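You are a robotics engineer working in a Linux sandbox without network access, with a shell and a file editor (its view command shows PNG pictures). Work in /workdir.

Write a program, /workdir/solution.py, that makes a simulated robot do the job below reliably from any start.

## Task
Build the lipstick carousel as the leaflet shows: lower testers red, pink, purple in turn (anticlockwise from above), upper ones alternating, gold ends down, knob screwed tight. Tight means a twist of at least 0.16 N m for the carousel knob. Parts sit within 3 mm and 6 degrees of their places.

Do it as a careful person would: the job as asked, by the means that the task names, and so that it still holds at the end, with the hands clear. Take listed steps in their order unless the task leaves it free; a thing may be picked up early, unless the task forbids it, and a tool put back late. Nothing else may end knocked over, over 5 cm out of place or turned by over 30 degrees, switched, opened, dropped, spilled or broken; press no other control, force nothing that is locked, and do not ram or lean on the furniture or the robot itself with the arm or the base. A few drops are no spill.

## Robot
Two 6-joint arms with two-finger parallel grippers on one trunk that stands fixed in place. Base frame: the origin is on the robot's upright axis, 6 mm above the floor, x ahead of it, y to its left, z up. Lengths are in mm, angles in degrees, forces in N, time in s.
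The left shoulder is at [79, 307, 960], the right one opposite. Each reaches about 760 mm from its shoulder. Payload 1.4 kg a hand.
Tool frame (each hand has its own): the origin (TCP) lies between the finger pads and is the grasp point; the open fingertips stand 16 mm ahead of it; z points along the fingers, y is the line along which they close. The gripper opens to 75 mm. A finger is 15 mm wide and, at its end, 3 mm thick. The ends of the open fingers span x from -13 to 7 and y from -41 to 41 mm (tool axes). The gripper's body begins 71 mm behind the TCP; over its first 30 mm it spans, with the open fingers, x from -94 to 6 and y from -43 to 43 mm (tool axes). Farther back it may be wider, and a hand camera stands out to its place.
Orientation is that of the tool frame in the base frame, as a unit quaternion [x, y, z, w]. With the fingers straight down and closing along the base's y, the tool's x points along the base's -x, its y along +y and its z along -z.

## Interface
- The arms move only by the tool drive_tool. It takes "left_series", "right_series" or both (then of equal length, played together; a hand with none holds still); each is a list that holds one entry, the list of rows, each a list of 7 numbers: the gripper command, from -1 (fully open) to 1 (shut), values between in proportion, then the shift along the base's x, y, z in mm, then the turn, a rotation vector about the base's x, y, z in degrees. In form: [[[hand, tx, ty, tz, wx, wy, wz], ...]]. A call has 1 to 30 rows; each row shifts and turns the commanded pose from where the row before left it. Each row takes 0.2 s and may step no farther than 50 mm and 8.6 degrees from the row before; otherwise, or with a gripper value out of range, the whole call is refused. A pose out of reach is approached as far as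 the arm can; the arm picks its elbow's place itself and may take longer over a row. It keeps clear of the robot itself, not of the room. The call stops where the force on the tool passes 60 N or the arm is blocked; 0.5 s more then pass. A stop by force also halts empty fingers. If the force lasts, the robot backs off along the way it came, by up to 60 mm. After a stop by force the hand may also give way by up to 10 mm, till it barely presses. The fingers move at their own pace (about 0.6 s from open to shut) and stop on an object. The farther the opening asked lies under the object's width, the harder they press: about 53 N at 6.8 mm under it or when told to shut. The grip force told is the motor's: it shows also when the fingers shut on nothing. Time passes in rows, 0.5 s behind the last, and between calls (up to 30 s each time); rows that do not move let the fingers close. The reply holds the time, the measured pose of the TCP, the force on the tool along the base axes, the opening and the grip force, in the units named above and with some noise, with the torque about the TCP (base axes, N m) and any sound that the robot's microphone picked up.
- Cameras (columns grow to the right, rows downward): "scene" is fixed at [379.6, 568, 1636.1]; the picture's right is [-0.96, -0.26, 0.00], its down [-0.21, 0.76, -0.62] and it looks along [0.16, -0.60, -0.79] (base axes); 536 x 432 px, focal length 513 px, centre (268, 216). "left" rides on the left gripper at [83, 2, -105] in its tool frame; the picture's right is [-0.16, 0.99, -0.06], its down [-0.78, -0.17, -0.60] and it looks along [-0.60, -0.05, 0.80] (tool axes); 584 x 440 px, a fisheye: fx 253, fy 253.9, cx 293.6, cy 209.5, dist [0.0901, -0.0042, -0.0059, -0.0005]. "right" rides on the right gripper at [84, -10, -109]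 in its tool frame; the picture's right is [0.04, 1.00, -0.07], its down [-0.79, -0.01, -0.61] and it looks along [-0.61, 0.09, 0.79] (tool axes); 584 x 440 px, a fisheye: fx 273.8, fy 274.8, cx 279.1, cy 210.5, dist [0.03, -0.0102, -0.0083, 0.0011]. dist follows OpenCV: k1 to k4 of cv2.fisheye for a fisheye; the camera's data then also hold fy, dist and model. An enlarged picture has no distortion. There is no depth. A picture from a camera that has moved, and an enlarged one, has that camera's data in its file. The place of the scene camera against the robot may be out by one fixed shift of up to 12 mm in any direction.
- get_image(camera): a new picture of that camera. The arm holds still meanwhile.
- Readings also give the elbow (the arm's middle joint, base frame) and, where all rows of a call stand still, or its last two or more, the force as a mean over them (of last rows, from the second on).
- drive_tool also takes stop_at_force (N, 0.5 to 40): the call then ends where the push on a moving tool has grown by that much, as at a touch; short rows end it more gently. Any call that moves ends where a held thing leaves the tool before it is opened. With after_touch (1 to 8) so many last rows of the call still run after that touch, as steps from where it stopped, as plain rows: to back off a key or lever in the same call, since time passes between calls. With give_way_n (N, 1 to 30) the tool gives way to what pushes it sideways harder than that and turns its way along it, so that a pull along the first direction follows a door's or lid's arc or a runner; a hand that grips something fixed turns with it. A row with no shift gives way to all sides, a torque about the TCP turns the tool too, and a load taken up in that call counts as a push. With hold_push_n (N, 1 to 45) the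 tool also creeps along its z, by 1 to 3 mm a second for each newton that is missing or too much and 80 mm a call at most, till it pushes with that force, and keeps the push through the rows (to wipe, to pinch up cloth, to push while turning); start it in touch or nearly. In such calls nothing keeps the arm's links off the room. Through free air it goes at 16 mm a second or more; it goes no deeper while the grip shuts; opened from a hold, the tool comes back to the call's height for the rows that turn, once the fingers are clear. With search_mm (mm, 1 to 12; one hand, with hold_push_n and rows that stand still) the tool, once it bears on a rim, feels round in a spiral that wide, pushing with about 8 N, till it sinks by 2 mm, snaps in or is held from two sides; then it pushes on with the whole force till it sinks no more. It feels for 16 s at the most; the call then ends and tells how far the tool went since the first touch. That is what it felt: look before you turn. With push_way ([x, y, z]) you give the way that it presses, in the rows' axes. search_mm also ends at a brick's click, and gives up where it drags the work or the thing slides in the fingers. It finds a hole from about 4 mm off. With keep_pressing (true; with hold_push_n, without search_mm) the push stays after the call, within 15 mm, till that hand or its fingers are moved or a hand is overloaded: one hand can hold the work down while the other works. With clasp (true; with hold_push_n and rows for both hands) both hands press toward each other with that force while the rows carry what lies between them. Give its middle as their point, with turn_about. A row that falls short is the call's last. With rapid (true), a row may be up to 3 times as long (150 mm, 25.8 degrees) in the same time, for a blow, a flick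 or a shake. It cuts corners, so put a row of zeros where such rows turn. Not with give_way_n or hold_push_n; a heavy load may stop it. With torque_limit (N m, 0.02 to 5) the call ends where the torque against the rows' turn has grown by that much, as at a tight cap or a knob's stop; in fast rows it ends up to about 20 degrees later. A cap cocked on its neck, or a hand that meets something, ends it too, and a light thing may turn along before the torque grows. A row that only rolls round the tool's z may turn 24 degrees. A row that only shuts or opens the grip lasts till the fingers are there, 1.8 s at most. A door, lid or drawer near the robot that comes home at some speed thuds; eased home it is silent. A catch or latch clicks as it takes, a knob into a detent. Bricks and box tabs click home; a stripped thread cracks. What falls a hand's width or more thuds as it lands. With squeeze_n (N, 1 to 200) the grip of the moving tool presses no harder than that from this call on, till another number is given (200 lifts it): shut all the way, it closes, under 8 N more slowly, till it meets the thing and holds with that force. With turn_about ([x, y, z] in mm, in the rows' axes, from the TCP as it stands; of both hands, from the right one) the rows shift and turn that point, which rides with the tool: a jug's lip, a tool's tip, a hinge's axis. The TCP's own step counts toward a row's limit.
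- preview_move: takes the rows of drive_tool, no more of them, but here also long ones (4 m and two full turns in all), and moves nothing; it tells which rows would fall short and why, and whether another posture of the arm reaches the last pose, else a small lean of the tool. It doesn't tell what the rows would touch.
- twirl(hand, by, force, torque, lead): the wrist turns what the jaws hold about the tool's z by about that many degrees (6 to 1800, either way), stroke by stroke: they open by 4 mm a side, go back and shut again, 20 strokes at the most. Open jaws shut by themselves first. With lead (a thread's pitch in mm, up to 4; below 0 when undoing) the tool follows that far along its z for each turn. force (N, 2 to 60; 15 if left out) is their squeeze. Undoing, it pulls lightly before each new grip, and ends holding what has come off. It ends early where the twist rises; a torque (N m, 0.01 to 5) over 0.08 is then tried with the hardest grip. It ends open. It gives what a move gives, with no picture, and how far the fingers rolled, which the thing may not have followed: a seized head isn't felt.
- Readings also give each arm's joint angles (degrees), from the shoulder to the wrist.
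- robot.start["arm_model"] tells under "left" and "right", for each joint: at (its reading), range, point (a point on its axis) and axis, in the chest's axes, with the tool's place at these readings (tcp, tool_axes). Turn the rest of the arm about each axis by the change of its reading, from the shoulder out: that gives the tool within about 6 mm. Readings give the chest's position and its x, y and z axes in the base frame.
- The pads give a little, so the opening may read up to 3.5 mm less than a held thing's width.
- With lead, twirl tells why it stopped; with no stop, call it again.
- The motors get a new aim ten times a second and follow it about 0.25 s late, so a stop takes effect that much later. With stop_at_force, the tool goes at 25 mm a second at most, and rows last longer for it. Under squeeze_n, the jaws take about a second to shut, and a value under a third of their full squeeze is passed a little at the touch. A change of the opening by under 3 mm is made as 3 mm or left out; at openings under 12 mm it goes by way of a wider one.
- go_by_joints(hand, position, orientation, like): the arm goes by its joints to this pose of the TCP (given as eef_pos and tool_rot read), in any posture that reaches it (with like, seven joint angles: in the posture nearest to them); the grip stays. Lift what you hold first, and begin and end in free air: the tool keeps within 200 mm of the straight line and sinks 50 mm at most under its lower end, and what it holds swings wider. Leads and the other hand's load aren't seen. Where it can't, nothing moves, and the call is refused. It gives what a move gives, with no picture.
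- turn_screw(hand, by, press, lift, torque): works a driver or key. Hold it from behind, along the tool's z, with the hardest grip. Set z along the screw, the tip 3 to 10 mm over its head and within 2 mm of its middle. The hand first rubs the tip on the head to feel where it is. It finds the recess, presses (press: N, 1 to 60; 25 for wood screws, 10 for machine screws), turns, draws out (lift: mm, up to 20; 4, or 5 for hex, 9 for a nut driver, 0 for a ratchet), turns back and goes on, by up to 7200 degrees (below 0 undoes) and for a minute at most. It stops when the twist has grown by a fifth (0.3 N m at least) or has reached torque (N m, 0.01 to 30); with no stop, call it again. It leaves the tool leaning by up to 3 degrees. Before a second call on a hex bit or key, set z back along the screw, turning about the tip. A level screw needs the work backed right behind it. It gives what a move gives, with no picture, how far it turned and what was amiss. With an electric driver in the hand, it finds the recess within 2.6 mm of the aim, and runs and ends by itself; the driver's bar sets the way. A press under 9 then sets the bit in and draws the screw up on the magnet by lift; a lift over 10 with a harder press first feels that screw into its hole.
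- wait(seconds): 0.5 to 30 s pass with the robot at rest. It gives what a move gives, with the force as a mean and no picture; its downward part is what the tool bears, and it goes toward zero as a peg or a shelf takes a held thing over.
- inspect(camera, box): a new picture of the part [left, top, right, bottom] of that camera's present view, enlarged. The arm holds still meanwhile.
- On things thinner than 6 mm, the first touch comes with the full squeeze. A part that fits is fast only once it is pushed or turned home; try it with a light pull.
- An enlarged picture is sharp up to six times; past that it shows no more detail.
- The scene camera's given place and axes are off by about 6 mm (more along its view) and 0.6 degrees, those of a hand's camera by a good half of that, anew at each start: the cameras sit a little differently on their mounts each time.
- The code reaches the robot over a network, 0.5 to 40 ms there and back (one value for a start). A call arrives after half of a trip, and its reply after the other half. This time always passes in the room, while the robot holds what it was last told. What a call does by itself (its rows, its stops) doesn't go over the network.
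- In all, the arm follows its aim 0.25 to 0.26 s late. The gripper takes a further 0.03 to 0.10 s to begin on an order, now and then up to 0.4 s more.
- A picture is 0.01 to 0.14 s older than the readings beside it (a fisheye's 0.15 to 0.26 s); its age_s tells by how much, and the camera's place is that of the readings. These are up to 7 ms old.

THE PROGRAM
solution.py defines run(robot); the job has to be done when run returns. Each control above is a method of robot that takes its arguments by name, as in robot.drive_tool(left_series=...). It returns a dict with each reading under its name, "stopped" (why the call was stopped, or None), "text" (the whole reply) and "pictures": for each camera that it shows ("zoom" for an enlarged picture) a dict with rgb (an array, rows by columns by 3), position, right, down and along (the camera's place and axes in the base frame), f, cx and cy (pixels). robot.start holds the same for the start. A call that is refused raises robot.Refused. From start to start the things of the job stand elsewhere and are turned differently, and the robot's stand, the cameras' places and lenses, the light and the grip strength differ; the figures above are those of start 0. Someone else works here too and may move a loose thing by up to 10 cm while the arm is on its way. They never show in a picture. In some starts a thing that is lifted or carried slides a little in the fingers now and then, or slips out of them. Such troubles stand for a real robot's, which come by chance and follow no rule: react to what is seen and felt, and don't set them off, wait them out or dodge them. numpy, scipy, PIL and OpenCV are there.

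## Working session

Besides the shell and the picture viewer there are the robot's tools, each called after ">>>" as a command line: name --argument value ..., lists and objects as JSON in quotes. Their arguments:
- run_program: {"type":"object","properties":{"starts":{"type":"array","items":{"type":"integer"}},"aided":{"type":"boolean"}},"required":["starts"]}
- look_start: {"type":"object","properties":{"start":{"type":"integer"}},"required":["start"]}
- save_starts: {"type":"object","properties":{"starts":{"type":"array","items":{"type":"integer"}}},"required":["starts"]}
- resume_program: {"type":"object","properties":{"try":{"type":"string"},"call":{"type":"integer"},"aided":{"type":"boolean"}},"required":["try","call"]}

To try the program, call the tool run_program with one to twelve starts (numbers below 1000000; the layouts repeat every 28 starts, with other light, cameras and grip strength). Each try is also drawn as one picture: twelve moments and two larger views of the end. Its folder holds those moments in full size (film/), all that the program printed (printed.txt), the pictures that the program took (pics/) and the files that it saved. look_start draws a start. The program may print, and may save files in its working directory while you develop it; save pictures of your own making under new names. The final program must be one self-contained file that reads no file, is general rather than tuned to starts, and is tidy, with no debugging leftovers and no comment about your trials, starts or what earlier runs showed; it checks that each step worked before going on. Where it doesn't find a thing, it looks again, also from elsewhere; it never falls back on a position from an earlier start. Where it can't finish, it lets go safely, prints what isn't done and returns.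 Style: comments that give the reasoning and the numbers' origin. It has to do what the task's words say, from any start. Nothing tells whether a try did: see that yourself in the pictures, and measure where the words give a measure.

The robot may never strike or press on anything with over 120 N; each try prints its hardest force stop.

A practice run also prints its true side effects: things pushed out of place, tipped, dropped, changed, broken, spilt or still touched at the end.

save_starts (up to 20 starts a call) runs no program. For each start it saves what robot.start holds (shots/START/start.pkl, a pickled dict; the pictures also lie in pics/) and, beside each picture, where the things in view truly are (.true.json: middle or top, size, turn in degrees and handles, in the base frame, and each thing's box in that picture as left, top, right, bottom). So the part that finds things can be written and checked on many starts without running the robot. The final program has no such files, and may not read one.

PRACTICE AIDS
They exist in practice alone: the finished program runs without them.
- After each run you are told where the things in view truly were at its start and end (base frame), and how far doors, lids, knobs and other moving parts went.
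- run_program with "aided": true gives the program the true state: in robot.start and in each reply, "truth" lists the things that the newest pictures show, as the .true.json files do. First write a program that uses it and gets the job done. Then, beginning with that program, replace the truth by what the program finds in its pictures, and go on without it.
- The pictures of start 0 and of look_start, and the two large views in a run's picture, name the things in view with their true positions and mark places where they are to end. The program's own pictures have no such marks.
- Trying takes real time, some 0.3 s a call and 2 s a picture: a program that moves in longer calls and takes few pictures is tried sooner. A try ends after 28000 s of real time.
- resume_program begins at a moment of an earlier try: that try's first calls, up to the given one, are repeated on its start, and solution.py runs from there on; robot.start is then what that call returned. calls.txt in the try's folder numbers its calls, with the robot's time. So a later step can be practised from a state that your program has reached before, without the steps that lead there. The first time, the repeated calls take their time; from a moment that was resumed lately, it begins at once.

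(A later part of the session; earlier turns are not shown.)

```bash
cd /workdir && wc src/*.py && sed -n 1,400p src/80_build.py
```

```text
   140    493   3986 src/00_head.py
   128    900   6958 src/10_kin.py
   302   2089  14922 src/20_shapes.py
   395   2586  20894 src/30_vision.py
   212   1232  10889 src/40_arm.py
    86    497   4283 src/50_calib.py
   312   2046  17851 src/60_bench.py
   126    833   6828 src/70_plan.py
   455   3025  25113 src/80_build.py
   170   1076   9264 src/85_knob.py
   226   1094  10536 src/90_main.py
  2552  15871 131524 total
# --------------------------------------------------------------------------
# Handling: taking a part, and putting it on the post or into a cup
# --------------------------------------------------------------------------

FINGERTIP = np.array([6.3, 0.0, 16.0])      # the corner that is lowest when the hand is tilted
# For each kind, the radius that is gripped, and how far below the top the fingertips reach.
GRIPS = {"ring": (16.9, 7.3), "large plate": (14, 12), "small plate": (14, 13), "spacer": (10.9, 14),
         "drum": (22, 13), "knob": (15, 16), "tester": (9.4, 18)}
TILTS = (45, 48, 42, 50, 38, 52, 34, 55, 57, 59, 62, 65, 68)
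SWINGS = range(-72, 73, 8)      # the hand's heading against the line from the shoulder
STANDOFF = 45.0                 # back along the fingers by this much, they are clear above the part
SLACK = 14.0                    # the fingers come and go this much wider than the part
SQUEEZE = 20.0                  # ample for parts of 100 g at the most


def gripping(part, heading, tilt):
    """The tool's pose for a grip on a part's head; its axis runs just behind the fingertips' corner.

    For a fallen part, heading and tilt are those that the hand has once it has stood the part up.
    """
    axes = attitude(heading, tilt)
    pose = Pose(part.top - GRIPS[part.kind][1] * part.scale * UP + 1.5 * level(heading) - axes @ FINGERTIP, axes)
    return pose.turned(turn_onto(UP, part.axis), part.top) if part.fallen else pose


def carrying(hold, base, heading, lean=0.0):
    """The tool's pose at which a held part stands upright on base, or leans back by some degrees."""
    axes = turn(turn_onto(hold.R[:, 2], UP))
    axes = turn([0, 0, heading - heading_of(axes)]) @ axes @ turn([0, -lean, 0])
    return Pose(base - axes @ hold.p, axes)


def pressing(place, heading, tilt, roll):
    """The tool's pose at which the shut fingertips press on a place.

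    Rolled to the side, the camera is out of the way and the hand can lie flatter.
    """
    axes = attitude(heading, tilt, roll)
    return Pose(place - axes @ [2, -3 * np.sign(roll), 16], axes)


def backed(pose, by=STANDOFF):
    return pose.shifted(-by * pose.R[:, 2])


def width_of(part):
    return 2 * GRIPS[part.kind][0] * part.scale


def grips(arm, part):
    """The pads give by up to 3.5 mm."""
    return -4.5 < arm.opening - width_of(part) < 2


def cup_of(plate, number):
    return plate.pose.out(plate.scale * plate.shape.cups[number])


class Handler:
    """Plans grips, takes parts and sets them down."""

    def __init__(self, bench):
        self.bench, self.foot = bench, bench.foot
        self.stack = [bench.foot]       # the foot and all that is mounted on it
        self.side = 0.0                 # the swing that is preferred; a new try comes from another side

    def later(self, gone=()):
        """A stand-in for planning, with the carousel at its full size and without some parts."""
        later, bench = copy.copy(self), copy.copy(self.bench)
        bench.parts = [part for part in bench.parts if part not in gone]
        bench.parts.append(Part("carousel", self.foot.pose, bench.scale))
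        later.bench = bench
        return later

    def headings(self, arm, place):
        """Headings for the hand at a place, each with its cost."""
        return [(0.03 * abs(swing - self.side), bearing(place - arm.kin.shoulder) + swing) for swing in SWINGS]

    def watch_post(self, arm):
        """Where an arm's camera sees the post about square to the other hand's heading."""
        heading = -65 * arm.sign
        return Pose(self.foot.pose.p - 200 * level(heading) + 235 * UP, attitude(heading, 42))

    def watch(self, arm):
        pose = self.watch_post(arm)
        if norm(pose.p - arm.pose.p) > 15:
            Room(self.bench, arm).travel(pose)
        arm.open_wide()

    def seat_cost(self, arm, seat):
        """Cups on the hand's side of the post are best seen and reached."""
        return 0.03 * (seat - self.foot.pose.p)[:2] @ unit((seat - arm.kin.shoulder)[:2])

    def best_place(self, arm, part, seat, hold):
        """The best way to set a held part on its seat, as (worth, poses, (heading, lean, drop))."""
        options = []
        # The post has to pass the gripper's body, and the camera has to stay off the counter: the lowest
        # ring can only be brought within some mm of its seat, leaning as far as its short bore lets it.
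        for lean, drop in ((0, 0), (4, 0), (7, 0), (9, 2), (9, 5)) if part.kind == "ring" else ((0, 0),):
            for cost, heading in self.headings(arm, seat):
                end = carrying(hold, seat + drop * UP, heading, lean)
                entry = 30 if part.colour else self.foot.top[2] + 15 - seat[2]
                options.append((cost + 0.1 * (lean + drop) + self.seat_cost(arm, seat),
                                [end.shifted(entry * UP), end, backed(end)], (heading, lean, drop)))
        return Room(self.bench, arm, [part], self.watch_post(arm.other)).choose(options, width_of(part) + SLACK)

    def way_onto(self, arm, seat):
        _, poses, way = self.best_place(arm, arm.held, seat, arm.hold)
        note('put', arm.held, way)  #D
        if not poses:
            raise BadHold(f"the {arm.held} cannot be fitted as it is held")
        return way

    def screened(self, arm, part, grip):
        """How much of a part's head, or of a fallen part, other parts hide from a hand at a grip."""
        points = np.linspace(part.pose.p, part.top, 8) if part.fallen else part.top - 8 * UP + 9 * circle(8)
        eye = grip.out(arm.mount().p)
        return np.any([other.hides(points, eye, 0) for other in self.bench.parts if other is not part
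                       and other.kind != "socket" and norm(other.middle - eye) < 150], axis=0).mean()

    def plan(self, part, seat):
        """The best (worth, arm, grip) by which a part is brought to a seat, or merely taken if there is none."""
        best = (-20.0, None, None)
        if part.fallen and self.side > 0:       # for a change, it is taken by its waist and moved
            return best
        for rank, arm in enumerate(sorted(self.bench.arms, key=lambda arm: norm(part.pose.p - arm.kin.shoulder))):
            room = Room(self.bench, arm, rival=self.watch_post(arm.other))
            headings = [(cost + 3 * self.screened(arm, part, gripping(part, heading, 45)), heading) for cost, heading
                        in self.headings(arm, arm.kin.shoulder + part.axis if part.fallen else part.pose.p)]
            for tilt in TILTS:
                extra = rank + 0.04 * abs(tilt - (52 if part.kind == "knob" else 45))
                options = [(cost + extra, [gripping(part, heading, tilt), backed(gripping(part, heading, tilt))], None)
                           for cost, heading in headings]
                worth, poses, _ = room.choose(options, width_of(part) + SLACK, best[0] + 0.2)
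                if poses and seat is not None:
                    worth = min(worth, self.best_place(arm, part, seat, poses[0].inverse() @ part.pose)[0] - extra)
                if poses and worth > best[0]:
                    best = (worth, arm, poses[0])
        note('plan', part, part.pose.p, best[0], best[1] and best[1].side, best[2])  #D
        return best

    def plan_waist(self, part):
        """The best (worth, arm, grip) across the middle of a fallen part, from whichever end."""
        best = (-20.0, None, None)
        for arm in self.bench.arms:
            options = []
            for end, roll, tilt in itertools.product((0, 180), (0, -12, 12, -24, 24, -34, 34), range(-20, 51, 10)):
                axes = turn(roll * part.axis) @ attitude(bearing(part.axis) + end, tilt)
                grip = Pose(part.middle - axes @ [0.5, 0, 12.5], axes)
                cost = 0.1 * abs(roll - self.side / 2) + 0.03 * abs(tilt - 20 - self.side)
                options.append((cost + 6 * self.screened(arm, part, grip), [grip, backed(grip)], None))
            room = Room(self.bench, arm, rival=self.watch_post(arm.other))
            worth, poses, _ = room.choose(options, width_of(part) + SLACK, best[0])
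            best = (worth, arm, poses[0]) if poses else best
        note('waist', part, part.middle, part.axis, best[0], best[1] and best[1].side, best[2])  #D
        return best

    def sight_loose(self, arm, part):
        if part.fallen and self.screened(arm, part, arm.pose) > 0.7:
            return      # behind the rack: the tour's pictures have to do, and the grip is checked afterward
        view = arm.look(ball(part.middle, part.reach + 5))
        part.pose = measure([view], {part: resting(part, 1.0)}, self.bench.parts)[part].pose
        check(part)  #D

    def sight_held(self, arm):
        """Finds a part that may have swung far about the line through the pads."""
        part, pads = arm.held, arm.pose.out([0, 0, 8])
        views = [eye.look(ball(pads, part.reach + 20)) for eye in (arm, arm.other)]
        swung = [part.pose.turned(angle * arm.pose.R[:, 1], pads) for angle in range(-84, 85, 12)]
        find = max((Find(views, part, Belief(pose, 3, 3, 5, spin_of(part, 3), pads), self.bench.parts)
                    for pose in swung), key=lambda find: find.score)
        note('held', part, find.score, find.part.pose.minus(part.pose), show('held', views, find.sightings))  #D
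        if find.score > LIKELY:
            part.pose = find.part.pose
            arm.take(part)

    def close_on(self, arm, part, offset, sight, squeeze):
        """Steers the fingertips to an offset from the part's top, looking after each step, and grips."""
        allowed = np.array([1.8, 1.3, 1.0 if part.kind == "ring" else 1.8])
        for attempt in range(8):
            sight(arm, part)
            miss = part.top + offset - arm.pose.out(FINGERTIP)
            note(' grip miss', miss @ turn([0, 0, heading_of(arm.pose.R)]))  #D
            if np.all(np.abs(miss @ turn([0, 0, heading_of(arm.pose.R)])) < allowed * (1 + 0.15 * attempt)):
                break
            if norm(miss) > 15:
                raise Lost(part)
            arm.nudge(arm.pose.p, miss)
        else:
            raise Trouble(f"the fingers could not be brought round the {part}")
        arm.set_fingers(0, squeeze_n=squeeze)
        note(' gripped', arm.opening, width_of(part))  #D
        if not grips(arm, part):
            raise Trouble(f"the fingers did not close on the {part}")

    def pick(self, arm, part, grip):
        """Takes a part, unless it has been moved: then the grip has to be planned anew."""
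        offset = grip.out(FINGERTIP) - part.top
        self.watch(arm.other)
        arm.set_fingers(width_of(part) + SLACK)
        Room(self.bench, arm).travel(backed(grip))
        self.sight_loose(arm, part)
        shift = part.top + offset - grip.out(FINGERTIP)
        if norm(shift) > 12:
            return
        arm.follow([backed(grip, 30).shifted(shift), grip.shifted(shift)])
        self.close_on(arm, part, offset, self.sight_loose, SQUEEZE)
        arm.take(part)
        arm.hold.p[1] -= arm.hold.out(part.height * UP)[1]      # the jaws have centred it
        arm.follow([arm.pose.shifted(30 * UP)], 6)
        part.sunk = -1.0

    def let_go(self, arm):
        part, arm.held = arm.held, None
        arm.set_fingers(width_of(part) + SLACK)
        arm.follow([backed(arm.pose)])

    def free_spots(self, arm, part, distance):
        """Places amid the kit (so surely on the counter) with room for a part, best that far from the shoulder."""
        spots = box(range(400, 680, 20), range(-400, 401, 20), [self.bench.table])
        spots = spots[self.bench.ground.find_simplex(spots[:, :2]) >= 0]
        room = cdist(spots[:, :2], Room(self.later().bench, arm, [part]).points[::3, :2]).min(axis=1) - part.reach
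        costs = 0.02 * np.abs(norm((spots - arm.kin.shoulder)[:, :2]) - distance) - 0.08 * room.clip(0, 50)
        return [(costs[i], spots[i]) for i in np.argsort(costs) if room[i] > 10][:25]

    def set_down(self, arm):
        """Stands the held part on a free spot; if its hold does not allow that, lays it so that a new grip does."""
        part, options = arm.held, []
        toppling = bearing([part.height, 2 * part.radius])
        leans = [lean for lean in (0, -8, 8, -20, 20, -45, 45) if abs(lean) < 0.6 * toppling]
        for lean in leans + [-90, 90]:
            # The hand can stand a part up only if that lies near, and across the line from the shoulder.
            lying = abs(lean) == 90
            for cost, spot in self.free_spots(arm, part, 400 if lying else 500):
                for swing in (-100, -80, 80, 100) if lying else SWINGS[::3]:
                    pose = carrying(arm.hold, spot, bearing(spot - arm.kin.shoulder) + swing, lean)
                    there = part.at(pose @ arm.hold)
                    pose = pose.shifted(spot - np.r_[there.middle[:2], there.cloud()[:, 2].min()])
                    path = [pose.shifted(25 * UP), pose, backed(pose)]
                    options.append((cost + 0.03 * abs(swing) + np.sqrt(abs(lean)), path, None))
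                    if lying:
                        again = gripping(part.at(pose @ arm.hold), bearing(there.axis), 58)
                        options.append((options[-1][0] - 5, path + [backed(again), again], None))
        poses = Room(self.later().bench, arm).choose(options, width_of(part) + SLACK)[1]
        if not poses:
            raise Trouble(f"there is no room to set the {part} down")
        note('set down', part, poses[1], len(poses))  #D
        Room(self.bench, arm).travel(poses[0])
        arm.follow(poses[1:2], 5, free=False)
        self.let_go(arm)
        rest = unit(part.axis * [1, 1, 0]) if part.lean > 60 else UP
        part.pose = part.pose.turned(turn_onto(part.axis, rest), part.middle)
        part.pose = part.pose.shifted((self.bench.table - part.cloud()[:, 2].min()) * UP)

    def drag(self, part):
        """Draws a part that is too far off for a grip nearer, by fingertips on its top; they reach 5 cm farther."""
        best = (-20.0, None, None)
        for arm in self.bench.arms:
            room, options = Room(self.bench, arm, [part], self.watch_post(arm.other)), []
            ahead = bearing(part.pose.p - arm.kin.shoulder)
            for length, aside in itertools.product((80, 55, 30), (0, -25, 25, -45, 45, -62, 62)):
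                shift = -length * level(ahead + aside)
                twins = [part.at(part.pose.shifted(share * shift)) for share in (0.5, 1)]
                if min(twin.distance(room.points).min() for twin in twins) < 12:
                    continue
                cost = 0.08 * max(norm((part.pose.p + shift - arm.kin.shoulder)[:2]) - 670, 0) + 0.01 * length
                for tilt, roll, swing in itertools.product((56, 60, 63, 66), (-90, -65, 65, 90), (0, -12, 12)):
                    # Pressed beyond its middle, a tall part does not tip toward the hand.
                    aim = part.top + 0.25 * min(part.height, width_of(part)) * level(ahead)
                    pose = pressing(aim, ahead + swing, tilt, roll)
                    path = [pose.shifted(20 * UP), pose, pose.shifted(shift), pose.shifted(shift + 20 * UP)]
                    options.append((cost + 0.1 * (tilt - 56) + 0.03 * abs(swing), path, arm))
            found = room.choose(options, 0, best[0])
            best = found if found[1] else best
        _, poses, arm = best
        note('drag', part, best[0], poses and (arm.side, poses[1], poses[2].p - poses[1].p))  #D
        if not poses:
            raise Trouble(f"the {part} is out of reach")
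        self.watch(arm.other)
        arm.set_fingers(0, squeeze_n=SQUEEZE)
        Room(self.bench, arm).travel(poses[0])
        planned = part.top
        self.sight_loose(arm, part)
        poses = [pose.shifted(part.top - planned) for pose in poses]
        path = [poses[1], poses[1], *between(poses[1:3], 4, 5)]
        arm.follow(poses[1:2], 5)
        arm.bear(path, [1.5] * len(path))
        arm.follow(poses[3:], 6)
        part.pose = part.pose.shifted(poses[2].p - poses[1].p)
        self.sight_loose(arm, part)


class Fitter(Handler):
    """Puts parts on the post and testers into the cups."""

    def seat(self):
        """Where the next part on the post comes to rest."""
        heights = [part.height for part in self.stack[1:] if not part.colour]
        return self.foot.pose.p + (SEAT * self.bench.scale + sum(heights)) * UP

    def shift_stack(self, shift):
        for part in self.stack:
            part.pose = part.pose.shifted(shift * [1, 1, 0])

    def spin_plate(self, plate, angle):
        for part in [plate, *plate.riders.values()]:
            part.pose = part.pose.turned([0, 0, angle], self.foot.pose.p)

    def follow_twin(self, part, twin):
        """Moves the whole stack to where one of its parts was seen."""
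        self.shift_stack(twin.pose.p - part.pose.p)
        self.spin_plate(part, spin_of(part, twin.pose.minus(part.pose)[5]))

    def mounted(self, part, doubt):
        """A plate with testers on one side leans within the play of its bore."""
        return Belief(part.pose, 2 * doubt, 0.7, 0.1 + spin_of(part, 0.4), spin_of(part, 3 * doubt))

    def look_both(self, arm, points):
        """The arms' calibrations differ by up to 6 mm, so the onlooker's place counts for less."""
        views = [arm.look(points), arm.other.look(points)]
        views[1].spread = 3 * VIEW_SPREAD
        return views

    def sight_plate(self, arm, plate):
        """Measures how a plate is turned; the testers' colours tell its like cups apart."""
        views = self.look_both(arm, ball(plate.top, plate.radius))
        self.follow_twin(plate, measure(views, {plate: self.mounted(plate, 1.3)}, self.bench.parts)[plate])
        votes = {}
        for angle in np.arange(0, 360, 360 / len(plate.shape.cups)):
            twins = [rider.at(rider.pose.turned([0, 0, angle], plate.pose.p)) for rider in plate.riders.values()]
            votes[angle] = 0.3 * (angle == 0) + sum(view.paint(twin.colour, view.project(ball(twin.badge, 5))).mean()
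                                                    for view in views for twin in twins)
        note(' plate suits', np.array(list(votes.values())))  #D
        self.spin_plate(plate, max(votes, key=votes.get))

    def enter(self, arm, target, mouth, depth, heading):
        """Brings the held part that deep over or into a mouth on the target; gives the mouth's place.

        A step errs by about 1 mm each way and the chamfers catch 2.7 mm, so both cameras look after
        every step; a part that has landed on the rim is lifted and lined up anew.
        """
        part, stuck, deepest = arm.held, 0, -1.0
        Room(self.bench, arm).travel(carrying(arm.hold, mouth + 15 * UP, heading))
        mouth, seen, onlooker = target.pose.into(mouth), target, None
        below = 30 if target is self.foot else mouth[2] - target.height / 2
        for attempt in range(30):
            views = self.look_both(arm, np.vstack([ball(part.middle, part.reach),
                                                   ball(seen.pose.out(mouth) - below * UP, 32)]))
            doubt = 0.6 if attempt else 1.3
            if onlooker:
                views[1].expected, views[1].spread = onlooker, 1.5 * VIEW_SPREAD
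            twins = measure(views, {part: Belief(part.pose, doubt, doubt, 2 * doubt, spin_of(part, 2), arm.pose.p),
                                    target: self.mounted(target, doubt).about(Pose(seen.pose.p, target.pose.R))},
                            self.bench.parts)
            part.pose, seen, onlooker = twins[part].pose, twins[target], views[1].pose
            arm.take(part)
            check(part, seen)  #D
            if part.colour and abs(seen.pose.minus(target.pose)[5]) > 12:
                raise Trouble(f"the {target} has turned")
            self.follow_twin(target, seen)
            goal = seen.pose.out(mouth)
            aside, sunk = norm((goal - part.pose.p)[:2]), (goal - part.pose.p)[2]
            note(' enter', (goal - part.pose.p) @ turn([0, 0, heading]), 'lean', part.lean)  #D
            if sunk > depth and aside < 2.7:
                return goal
            stuck, deepest = (0, sunk) if sunk > deepest + 0.5 or sunk < -1 else (stuck + 1, deepest)
            lined_up = aside < 1.3 + 0.03 * attempt and part.lean < 1.5 and sunk > -6
            if lined_up and stuck < 3 or sunk > 0.5 and aside < 2.7 and stuck < 2 and part.lean < 4:
                # The hand skids forward as soon as it bears on something, so it aims a little short.
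                arm.nudge(part.pose.p, (goal - part.pose.p) * [1, 1, 0] - 0.4 * level(heading)
                          - min(depth + 3 - sunk, 7.0 if sunk < 0 else 9.0) * UP, free=False)
            elif sunk > -1:
                arm.nudge(part.pose.p, (sunk + 4) * UP)
            elif aside > 3.5 or sunk < -7 or part.lean > 1.3:
                arm.follow([carrying(arm.hold, goal + 3.5 * UP, heading)], 5)
            else:
                arm.nudge(part.pose.p, goal + 2.8 * UP - part.pose.p)
        raise Trouble(f"the {part} would not go in")

    def verify(self, arm, part, seat):
        """Sees that a part sits upright on its seat."""
        twin = part.at(Pose(seat, turn(turn_onto(part.axis, UP)) @ part.pose.R))
        views = self.look_both(arm, ball(twin.middle, twin.reach + 10))
        seen = measure(views, {twin: Belief(twin.pose, 2, 1, 1.5 if part.colour else 0.5, spin_of(part, 4))},
                       [other for other in self.bench.parts if other is not part])[twin]
        check(seen)  #D
        if abs(seen.pose.p[2] - seat[2]) > 3.5 or seen.lean > 6 or norm(seen.pose.p - seat) > 12:
            raise Lost(part)
        part.pose = twin.pose
        self.stack.append(part)
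        if not part.colour:
            self.follow_twin(part, seen)

    def put_on_post(self, arm):
        part = arm.held
        heading, lean, drop = self.way_onto(arm, self.seat())
        # The upper testers may hide the post, so the drum is aimed by their plate.
        target = self.plates()[-1] if part.kind == "drum" else self.foot
        tip = self.enter(arm, target, self.foot.top, 6.5, heading)
        # The thread ends in a shoulder 12 mm down, on which a part can still catch.
```

```bash
cd /workdir && sed -n 400,460p src/80_build.py; cat src/85_knob.py src/90_main.py
```

```text
        # The thread ends in a shoulder 12 mm down, on which a part can still catch.
        for depth in (19, 22, 26):
            arm.nudge(part.pose.p, tip - depth * UP - 0.5 * level(heading) - part.pose.p, free=False)
            if part.pose.p[2] < tip[2] - 15:
                break
        else:
            raise Trouble(f"the {part} sticks on the post")
        seat = np.r_[tip[:2], self.seat()[2] + drop]
        arm.follow([carrying(arm.hold, (part.pose.p + seat) / 2, heading, lean),
                    carrying(arm.hold, seat, heading, lean)], 6, free=False)
        note(' above seat', part.pose.p - seat)  #D
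        self.let_go(arm)
        self.verify(arm, part, self.seat())

    def plates(self):
        return [part for part in self.stack if len(part.shape.cups)]

    def put_in_cup(self, arm, plate, number):
        part, depth = arm.held, CUP_DEPTH * plate.scale
        heading = self.way_onto(arm, cup_of(plate, number))[0]
        rim = self.enter(arm, plate, cup_of(plate, number) + depth * UP, 4.5, heading)
        arm.nudge(part.pose.p, rim - (depth - 1) * UP - part.pose.p, free=False)
        note(' above seat', part.pose.p - rim + depth * UP)  #D
        if part.pose.p[2] > rim[2] - 6:
            raise Trouble(f"the {part} sticks in its cup")
        self.let_go(arm)
        self.verify(arm, part, cup_of(plate, number))

    def swing(self, arm, plate, angle):
        """Turns a plate by up to a right angle: the fingers stand loosely round a tester and lead it along."""
        post, testers, options = self.foot.pose.p, plate.riders.values(), []
        ahead = bearing(post - arm.kin.shoulder)
        self.watch(arm.other)
        for tester, share, tilt, follow in itertools.product(testers, (1.0, 0.7, 0.4), (45, 52), (0.5, 0.8)):
            poses = []
            for step in np.linspace(0, share * angle, 5):
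                there = tester.at(tester.pose.turned([0, 0, step], post))
                poses.append(gripping(there, ahead + follow * wrap(bearing(post - there.pose.p) - ahead), tilt))
            cost = 10 * (1 - share) + self.seat_cost(arm, poses[2].p) + 0.04 * tilt + follow
            options.append((cost, [backed(poses[0]), *poses, backed(poses[-1])], share * angle))
        width = width_of(tester)
        _, poses, angle = Room(self.bench, arm, without=testers).choose(options, width + 8)
        if not poses:
            raise Trouble(f"the {plate} cannot be turned")
        note('swing', angle)  #D
        arm.set_fingers(width + SLACK)
        Room(self.bench, arm).travel(poses[0])
        arm.follow(poses[1:2])
        arm.set_fingers(width + 4)
        arm.follow(poses[2:-1], 5, free=False)
        arm.set_fingers(width + SLACK)
        arm.follow(poses[-1:])
        self.spin_plate(plate, angle - 10 * np.sign(angle))     # the play in the fingers and in the cup is lost
        self.sight_plate(arm, plate)


# --------------------------------------------------------------------------
# The knob
# --------------------------------------------------------------------------

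TIGHT = 0.23            # N m: the task's 0.16, and the 0.07 that friction may show on a free knob
STIFF_STEPS = 36        # the knob seats within 10 steps of 2 degrees; what stays stiff far longer is the foot, slipping
HOLD_DOWN = 18.0        # each hand's push; from 25 N on the wrist gives so far that the robot takes it as blocked
RIM = (61.0, 10.3)      # radius and height of the strip of the foot that fingertips reach under the plate


class Screwer(Fitter):
    """Screws the knob on.  No hand reaches it from straight above, so a tilted hand swings round it."""

    def __init__(self, bench):
        super().__init__(bench)
        self.gap, self.gaps = 9.0, []       # between the knob and the drum: as last seen, and before each stroke
        self.twist, self.stiff_steps = 0.0, 0

    def sweep(self, arm, pose_at, most):
        """The headings, clockwise and 6 degrees apart, of the widest swing round the knob within reach."""
        ahead = bearing(self.foot.pose.p - arm.kin.shoulder)
        ends = []
        for sign in (1, -1):
            swing = 0
            while swing < most and arm.posture_for(pose_at(ahead + sign * (swing + 12)))[1] < 0.3:
                swing += 6
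            ends.append(ahead + sign * swing)
        return np.arange(ends[0], ends[1] - 1, -6)

    def start_knob(self, arm):
        """Sets the knob on the thread and gives it a first turn."""
        self.way_onto(arm, self.foot.top)
        headings = self.sweep(arm, lambda heading: carrying(arm.hold, self.foot.top, heading), 54)
        # Of the two ends, the one toward the onlooker is cut short: it would look along the same line, and be near.
        ahead = bearing(self.foot.pose.p - arm.kin.shoulder)
        headings = headings[(headings - ahead) * arm.sign > -25]
        headings = headings[headings - ahead < 25]
        tip = self.enter(arm, self.stack[-1], self.foot.top, 2.0, headings[0])      # the thread takes from 2.4 mm on
        poses = [carrying(arm.hold, tip - 4 * UP, heading) for heading in (headings[0], *headings)]
        arm.bear(poses, [2.0] * len(poses))
        if not self.caught(arm, poses[-1]):
            raise Trouble("the knob has not caught its thread")

    def caught(self, arm, pose):
        """Whether a light pull from a pose fails to lift the held knob; if so, it is mounted and let go."""
        knob, low = arm.held, arm.held.pose.p[2]
        arm.bear([pose] * 4, [0, -1.5, -3, -3])     # the carousel weighs 6 N; a free hand rises by 12 mm
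        note(' pull', knob.pose.p[2] - low, arm.force)  #D
        if knob.pose.p[2] > low + 6:
            return False
        arm.bear([pose] * 2, [-1.5, 0])
        arm.held, knob.pose = None, Pose(self.foot.top - 4 * UP)
        self.stack.append(knob)
        arm.set_fingers(width_of(knob) + SLACK)
        return True

    def sight_knob(self, arm, knob):
        """Also measures the gap between the knob and the drum."""
        drum = self.stack[-2]
        views, beliefs = [arm.look(ball(drum.top, 40))], {part: Belief(part.pose, 2, 1, 0.3) for part in (knob, drum)}
        try:
            twins = measure(views, beliefs, self.bench.parts)
        except Lost:        # the upper testers may have turned in front of the drum
            twins = measure(views, {knob: beliefs[knob]}, self.bench.parts)
        self.shift_stack(twins[knob].pose.p - knob.pose.p)
        for part, twin in twins.items():
            part.pose = Pose(twin.pose.p)
        self.gap = (knob.pose.p[2] - drum.top[2]) / knob.scale

    @contextlib.contextmanager
    def on_knob(self, arm, knob, swing, squeeze):
        """Grips the knob anew, and gives the poses of a stroke, 2 degrees apart; afterward it lets go."""
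        distance = norm((knob.pose.p - arm.kin.shoulder)[:2])
        tilt = np.interp(distance, (540, 620), (50, 60))        # a flatter hand reaches farther
        headings = self.sweep(arm, lambda heading: gripping(knob, heading, tilt), swing)
        grip = gripping(knob, headings[0], tilt)
        if norm(grip.out(FINGERTIP) - arm.pose.out(FINGERTIP)) > 15:
            arm.set_fingers(width_of(knob) + SLACK)
            Room(self.bench, arm).travel(backed(grip))
            self.sight_knob(arm, knob)
        present = heading_of(arm.pose.R)
        back = np.linspace(present, headings[0], int(abs(present - headings[0]) / 6.8) + 2)
        arm.follow([gripping(knob, heading, tilt) for heading in back[1:]], 14)
        self.close_on(arm, knob, gripping(knob, headings[0], tilt).out(FINGERTIP) - knob.top, self.sight_knob, squeeze)
        self.gaps.append(self.gap)
        note('STROKE', self.gap, squeeze, knob_truth())  #D
        try:
            yield [arm.pose.turned([0, 0, -angle], knob.pose.p) for angle in np.arange(0, np.ptp(headings) + 1, 2)]
        finally:
            arm.set_fingers(width_of(knob) + SLACK)

    def steer_by_plate(self, arm, pose, free=True):
        """Sights the large plate, and goes to a pose that is given from its middle; upward first."""
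        plate = self.plates()[0]
        view = arm.look(ball(plate.pose.p, plate.radius))
        twin = measure([view], {plate: self.mounted(plate, 1.3)}, self.bench.parts)[plate]
        self.spin_plate(plate, twin.pose.minus(plate.pose)[5])
        goal = pose.shifted(twin.pose.p)
        note(' pin miss', goal.p - arm.pose.p)  #D
        arm.follow([arm.pose.shifted(max(goal.p[2] - arm.pose.p[2], 0) * UP), goal], 5, free=free)

    @contextlib.contextmanager
    def at_rim(self, arm):
        """Brings the shut fingertips before the foot's rim, and gives their pose on it, from the plate's middle."""
        plate, options = self.plates()[0], []
        for (cost, heading), tilt, roll in itertools.product(self.headings(arm, plate.pose.p), (64, 60), (-90, 90)):
            place = self.foot.pose.p + plate.scale * (RIM[1] * UP - RIM[0] * level(heading))
            pose = pressing(place, heading, tilt, roll)
            options.append((cost - 0.2 * tilt, [backed(pose), pose], None))
        poses = Room(self.bench, arm, [self.foot, plate]).choose(options, 0)[1]
        if not poses:
            raise Trouble("the foot cannot be held")
        rim = poses[1].shifted(-plate.pose.p)
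        arm.set_fingers(0, squeeze_n=200)
        Room(self.bench, arm).travel(poses[0])
        try:
            self.steer_by_plate(arm, backed(rim, 14))
            yield rim
        finally:
            arm.follow([backed(arm.pose)], 6, free=False)

    def runs_free(self):
        """The knob meets the post's shoulder 2 mm over the drum; a free stroke takes it down by a third of a mm.

        Of three gaps the middle one counts, as a glint on the knob can spoil one.
        """
        now, before = np.median(self.gaps[-3:] or self.gap), np.median(self.gaps[-9:-6] or np.inf)
        return 3.5 < now < before - 0.5

    def gets_tight(self, arm, poses, rim, limit):
        """Makes a stroke step by step, feeling the twist after each, and ends it where the knob is tight.

        The loose foot would turn along at 0.05 N m, so the hand pushes down, and the other presses on the foot's rim.
        """
        self.steer_by_plate(arm.other, rim.shifted(2.5 * UP))
        self.steer_by_plate(arm.other, rim.shifted(-UP), free=False)
        ramp, rim, twists = np.linspace(0, HOLD_DOWN, 7), arm.other.pose, [0.0, 0.0]
        arm.other.bear([rim] * 7, ramp)
        arm.bear(poses[:1] * 7, ramp)
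        for pose in poses[1:]:
            arm.bear([pose], [HOLD_DOWN])
            twists.append(arm.torque[2] + np.cross(arm.pose.p - self.foot.top, arm.force)[2] / 1000)
            self.twist = max(np.mean(twists[-3:]), twists[-1] - 0.1)        # a single reading scatters by up to 0.1
            self.stiff_steps += self.twist > 0.6 * TIGHT
            if self.twist > limit or self.stiff_steps > STIFF_STEPS:
                break
        note(' TWISTS', np.array(twists[2:]), arm.force, arm.other.force)  #D
        arm.bear([pose] * 7, ramp[::-1])
        arm.other.bear([rim] * 7, ramp[::-1])
        return self.twist > limit

    def tighten(self, arm, knob):
        self.bench.retire(arm.other)
        while self.runs_free():
            with self.on_knob(arm, knob, 54, SQUEEZE) as poses:
                arm.bear(poses[3::3], [0.5] * len(poses))
        tights = []
        with self.at_rim(arm.other) as rim:
            # A poor grip can twist the fingers too, so a second one has to feel nearly as much.
            while tights[-2:] != [True, True] and len(tights) < 14 and self.stiff_steps <= STIFF_STEPS:
                with self.on_knob(arm, knob, 30, 200) as poses:
                    tights.append(self.gets_tight(arm, poses, rim, 0.8 * TIGHT if any(tights[-1:]) else TIGHT))
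        arm.follow([backed(arm.pose)])
        if tights[-2:] != [True, True]:
            raise Unfinished("the knob was not felt to be tight")
        if np.median(self.gaps[-3:]) > 4.5:
            raise Unfinished("the knob is tight, but not down")
        print(f"The carousel is built; the knob sits {self.gap:.1f} mm over the drum and holds {self.twist:.2f} N m.")


# --------------------------------------------------------------------------
# The job, step by step
# --------------------------------------------------------------------------

COLUMN = ("foot", "ring", "large plate", "spacer", "ring", "small plate", "drum", "knob")
COLOURS = {"large plate": ("red", "pink", "purple"), "small plate": ("brown", "orange")}    # anticlockwise


class Builder(Screwer):
    def loose(self, kind, colour=None):
        """The parts of a kind that are not yet mounted, the nearest first."""
        parts = [part for part in self.bench.parts
                 if (part.kind, part.colour) == (kind, colour) and part not in self.stack]
        return sorted(parts, key=lambda part: norm(part.pose.p - self.nearest_arm(part.pose.p).kin.shoulder))

    def holder(self):
        return next((arm for arm in self.bench.arms if arm.held), None)

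    def held(self):
        return self.holder() and self.holder().held

    def nearest_arm(self, place):
        return min(self.bench.arms, key=lambda arm: norm(place - arm.kin.shoulder))

    def worth_later(self, part):
        """How well a part can be gripped when its turn comes; of the rings, the second one's turn."""
        before = COLUMN[:len(COLUMN) - COLUMN[::-1].index(part.kind)]
        gone = [other for other in self.bench.parts
                if other is not part and (other.kind in before or other.colour and "drum" in before)]
        return self.later(gone).plan(part, None)[0]

    def bring_nearer(self, part):
        self.part, (_, arm, grip) = part, self.plan(part, None)
        if part.fallen and not arm:
            _, arm, grip = self.plan_waist(part)
        if not arm:
            return self.drag(part)
        self.pick(arm, part, grip)
        if arm.held:
            self.sight_held(arm)
            self.set_down(arm)
            self.sight_loose(arm, part)

    def first_rings(self):
        """A ring that the carousel would cut off later goes on first."""
        rings = self.loose("ring")
        return [ring for ring in rings if not self.side and self.worth_later(ring) <= 0] or rings

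    def clear_behind(self):
        """Parts that the growing carousel would cut off are fetched out while only the post is in the way."""
        for kind in COLUMN[3:]:
            for part in 4 * self.loose(kind):
                if self.worth_later(part) > 0:
                    break
                self.bring_nearer(part)

    def fetch(self, parts, seat):
        """Takes one of some like parts (rather an early one) so that it can go on a seat; gives the arm."""
        for _ in range(7):
            if self.holder():
                return self.holder()
            plans = [self.plan(part, seat) for part in parts]
            number = np.argmax([worth - 0.5 * rank for rank, (worth, _, _) in enumerate(plans)])
            self.part, (_, arm, grip) = parts[number], plans[number]
            if arm:
                self.pick(arm, self.part, grip)
            else:
                self.bring_nearer(self.part)
        raise Trouble(f"no good grip on the {self.part} was found")

    def next_cup(self, plate, arm):
        """The cups are filled clockwise, and the plate is turned on so that the next one faces the arm."""
        count, near = len(plate.shape.cups), bearing(arm.kin.shoulder - self.foot.pose.p)

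        def offset(number):
            return wrap(bearing(cup_of(plate, number) - plate.pose.p) - near)

        if not plate.riders:
            return min(range(count), key=lambda number: abs(offset(number) - 57 + 180 / count))
        number = (list(plate.riders)[-1] - 1) % count
        for _ in range(4):
            if abs(offset(number)) > 58 and not self.holder():
                self.swing(arm, plate, np.clip(35 - offset(number), -90, 90))
        return number

    def step(self):
        """Does the next thing that the leaflet shows; tells whether that was the last."""
        column = [part for part in self.stack if not part.colour]
        top, self.cup = column[-1], None
        self.part = self.held()
        if len(top.riders) < len(top.shape.cups):
            rack = np.mean([socket.pose.p for socket in self.loose("socket")], axis=0)
            self.cup = self.next_cup(top, self.nearest_arm(rack))
            colours = COLOURS[top.kind]
            # The first tester sets where the order begins.
            first, colour = next(((cup, rider.colour) for cup, rider in top.riders.items()), (self.cup, colours[0]))
            colour = colours[(colours.index(colour) + self.cup - first) % len(colours)]
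            self.put_in_cup(self.fetch(self.loose("tester", colour), cup_of(top, self.cup)), top, self.cup)
            top.riders[self.cup] = self.part
        elif top.kind == "drum":
            self.start_knob(self.fetch(self.loose("knob"), self.foot.top))
        elif top.kind == "knob":
            self.tighten(min(self.bench.arms, key=lambda arm: norm(arm.pose.p - top.pose.p)), top)
        elif top is self.foot:
            self.put_on_post(self.holder() or self.fetch(self.first_rings(), self.seat()))
        else:
            if len(column) == 2 and not self.holder():
                self.clear_behind()
            self.put_on_post(self.fetch(self.loose(COLUMN[len(column)]), self.seat()))
        return top.kind == "knob"

    def withdraw(self, arm):
        """Lifts the hand, with or without a part, out of whatever it was at."""
        if arm.held and not grips(arm, arm.held):
            arm.held = None
        on_post = arm.held and norm((arm.held.middle - self.foot.top)[:2]) < 15
        if on_post and arm.held.kind == "knob" and arm.held.pose.p[2] < self.foot.top[2]:
            self.caught(arm, arm.pose)      # or the whole carousel would come along
        if arm.held:
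            rise = self.foot.top[2] + 15 - arm.held.pose.p[2] if on_post else 25.0
        else:
            if arm.grip > 0.99:
                arm.set_fingers(width_of(self.part or self.stack[-1]) + SLACK)
            rise = 30.0 if Room(self.bench, arm).gap(arm.posture) < AMPLE else 0.0
        if rise > 0:
            arm.follow([arm.pose.shifted(rise * UP)], 6)

    def find_stack(self, views):
        """The carousel is known by its uppermost disc; with testers on it, that shows poorly anywhere else."""
        bench, disc = self.bench, (self.plates() or [self.foot])[-1]
        others = [part for part in bench.parts if part not in self.stack and part is not self.part]
        here = Find(bench.best_views(disc, views, bench.parts, 3), disc, self.mounted(disc, 2.0), bench.parts)
        ratings = [(here.score, here.part)] + (bench.search(disc, views, others, 3) if here.score < GOOD else [])
        score, twin = max(ratings, key=lambda rating: rating[0])
        note('stack', here.score, score, twin.pose.minus(disc.pose))  #D
        if score > FAIR:
            self.shift_stack(twin.pose.p - disc.pose.p)

    def resurvey(self):
        bench = self.bench
        views = bench.steady_tour()
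        self.find_stack(views)
        loose = [part for part in bench.parts if part.kind != "socket" and part not in (*self.stack, self.held())]
        floors = [bench.table, bench.table + RACK_FLOOR * bench.scale]
        floors += [cup_of(plate, 0)[2] for plate in self.plates()]
        if self.part in bench.find_again(loose, self.part, views, floors):
            raise Lost(self.part)

    def slid_home(self, arm, part):
        """Whether a part that left the fingers over its seat has found that by itself."""
        plate = part.colour and self.plates()[-1]
        try:
            self.verify(arm, part, cup_of(plate, self.cup) if plate else self.seat())
        except Lost:
            return False
        if plate:
            plate.riders[self.cup] = part
        return True

    def recover(self, trouble, tries):
        """Gets clear, and finds out how things stand after a trouble."""
        arms, part, lost = self.bench.arms, self.part, getattr(trouble, "part", None)
        worker = self.holder() or min(arms, key=lambda arm: norm(arm.pose.p - (part or self.foot).top))
        self.find_stack([worker.other.look(ball(self.foot.pose.p + 60 * UP, 150))])
        for arm in arms:
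            self.withdraw(arm)
        if worker.held:
            self.watch(worker.other)
            self.sight_held(worker)
            if tries % 3 == 2 or isinstance(trouble, BadHold):
                self.set_down(worker)
        elif part and part.kind != "knob" and norm((part.pose.p - self.foot.pose.p)[:2]) < self.foot.radius:
            if self.slid_home(worker, part):
                return
        if part and not worker.held or lost not in (None, worker.held):
            self.resurvey()
        for plate in self.plates()[-1:] if self.cup is not None or lost else ():
            for arm in arms:
                if not arm.held:
                    self.watch(arm)
            self.sight_plate(worker.other if worker.held else worker, plate)
        if worker.held:
            self.watch(worker.other)

    def build(self):
        done, tries, trouble = False, 0, None
        while not done:
            checkpoint(self)  #D
            count = len(self.stack)
            try:
                if trouble:
                    self.recover(trouble, tries - 1)
                trouble = None
                done = self.step()
            except Trouble as new:
                print(f"Trouble: {new}.")
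                note('TROUBLE', new)  #D
                trouble, tries = new.with_traceback(None), tries + 1
            if len(self.stack) > count:
                tries = int(bool(trouble))
            if tries > 7:
                raise Unfinished(str(trouble))
            self.side = (0, 24, -24)[tries % 3]

    def to_do(self):
        left = [str(part) for part in self.bench.parts if part.kind != "socket" and part not in self.stack]
        return ", ".join([*left, "tightening the knob"])


def run(robot):
    bench, builder = Bench(robot), None
    try:
        bench.survey()
        builder = Builder(bench)
        builder.build()
    except (Trouble, Unfinished) as reason:
        print(f"Not finished, for {reason}. Still to do: {builder.to_do() if builder else 'everything'}.")
    for arm in bench.arms:
        try:
            if builder:
                builder.withdraw(arm)
            if arm.held:
                builder.set_down(arm)
            bench.retire(arm)
        except Trouble as trouble:
            print(f"The {arm.side} hand stays where it is, for {trouble}.")
```

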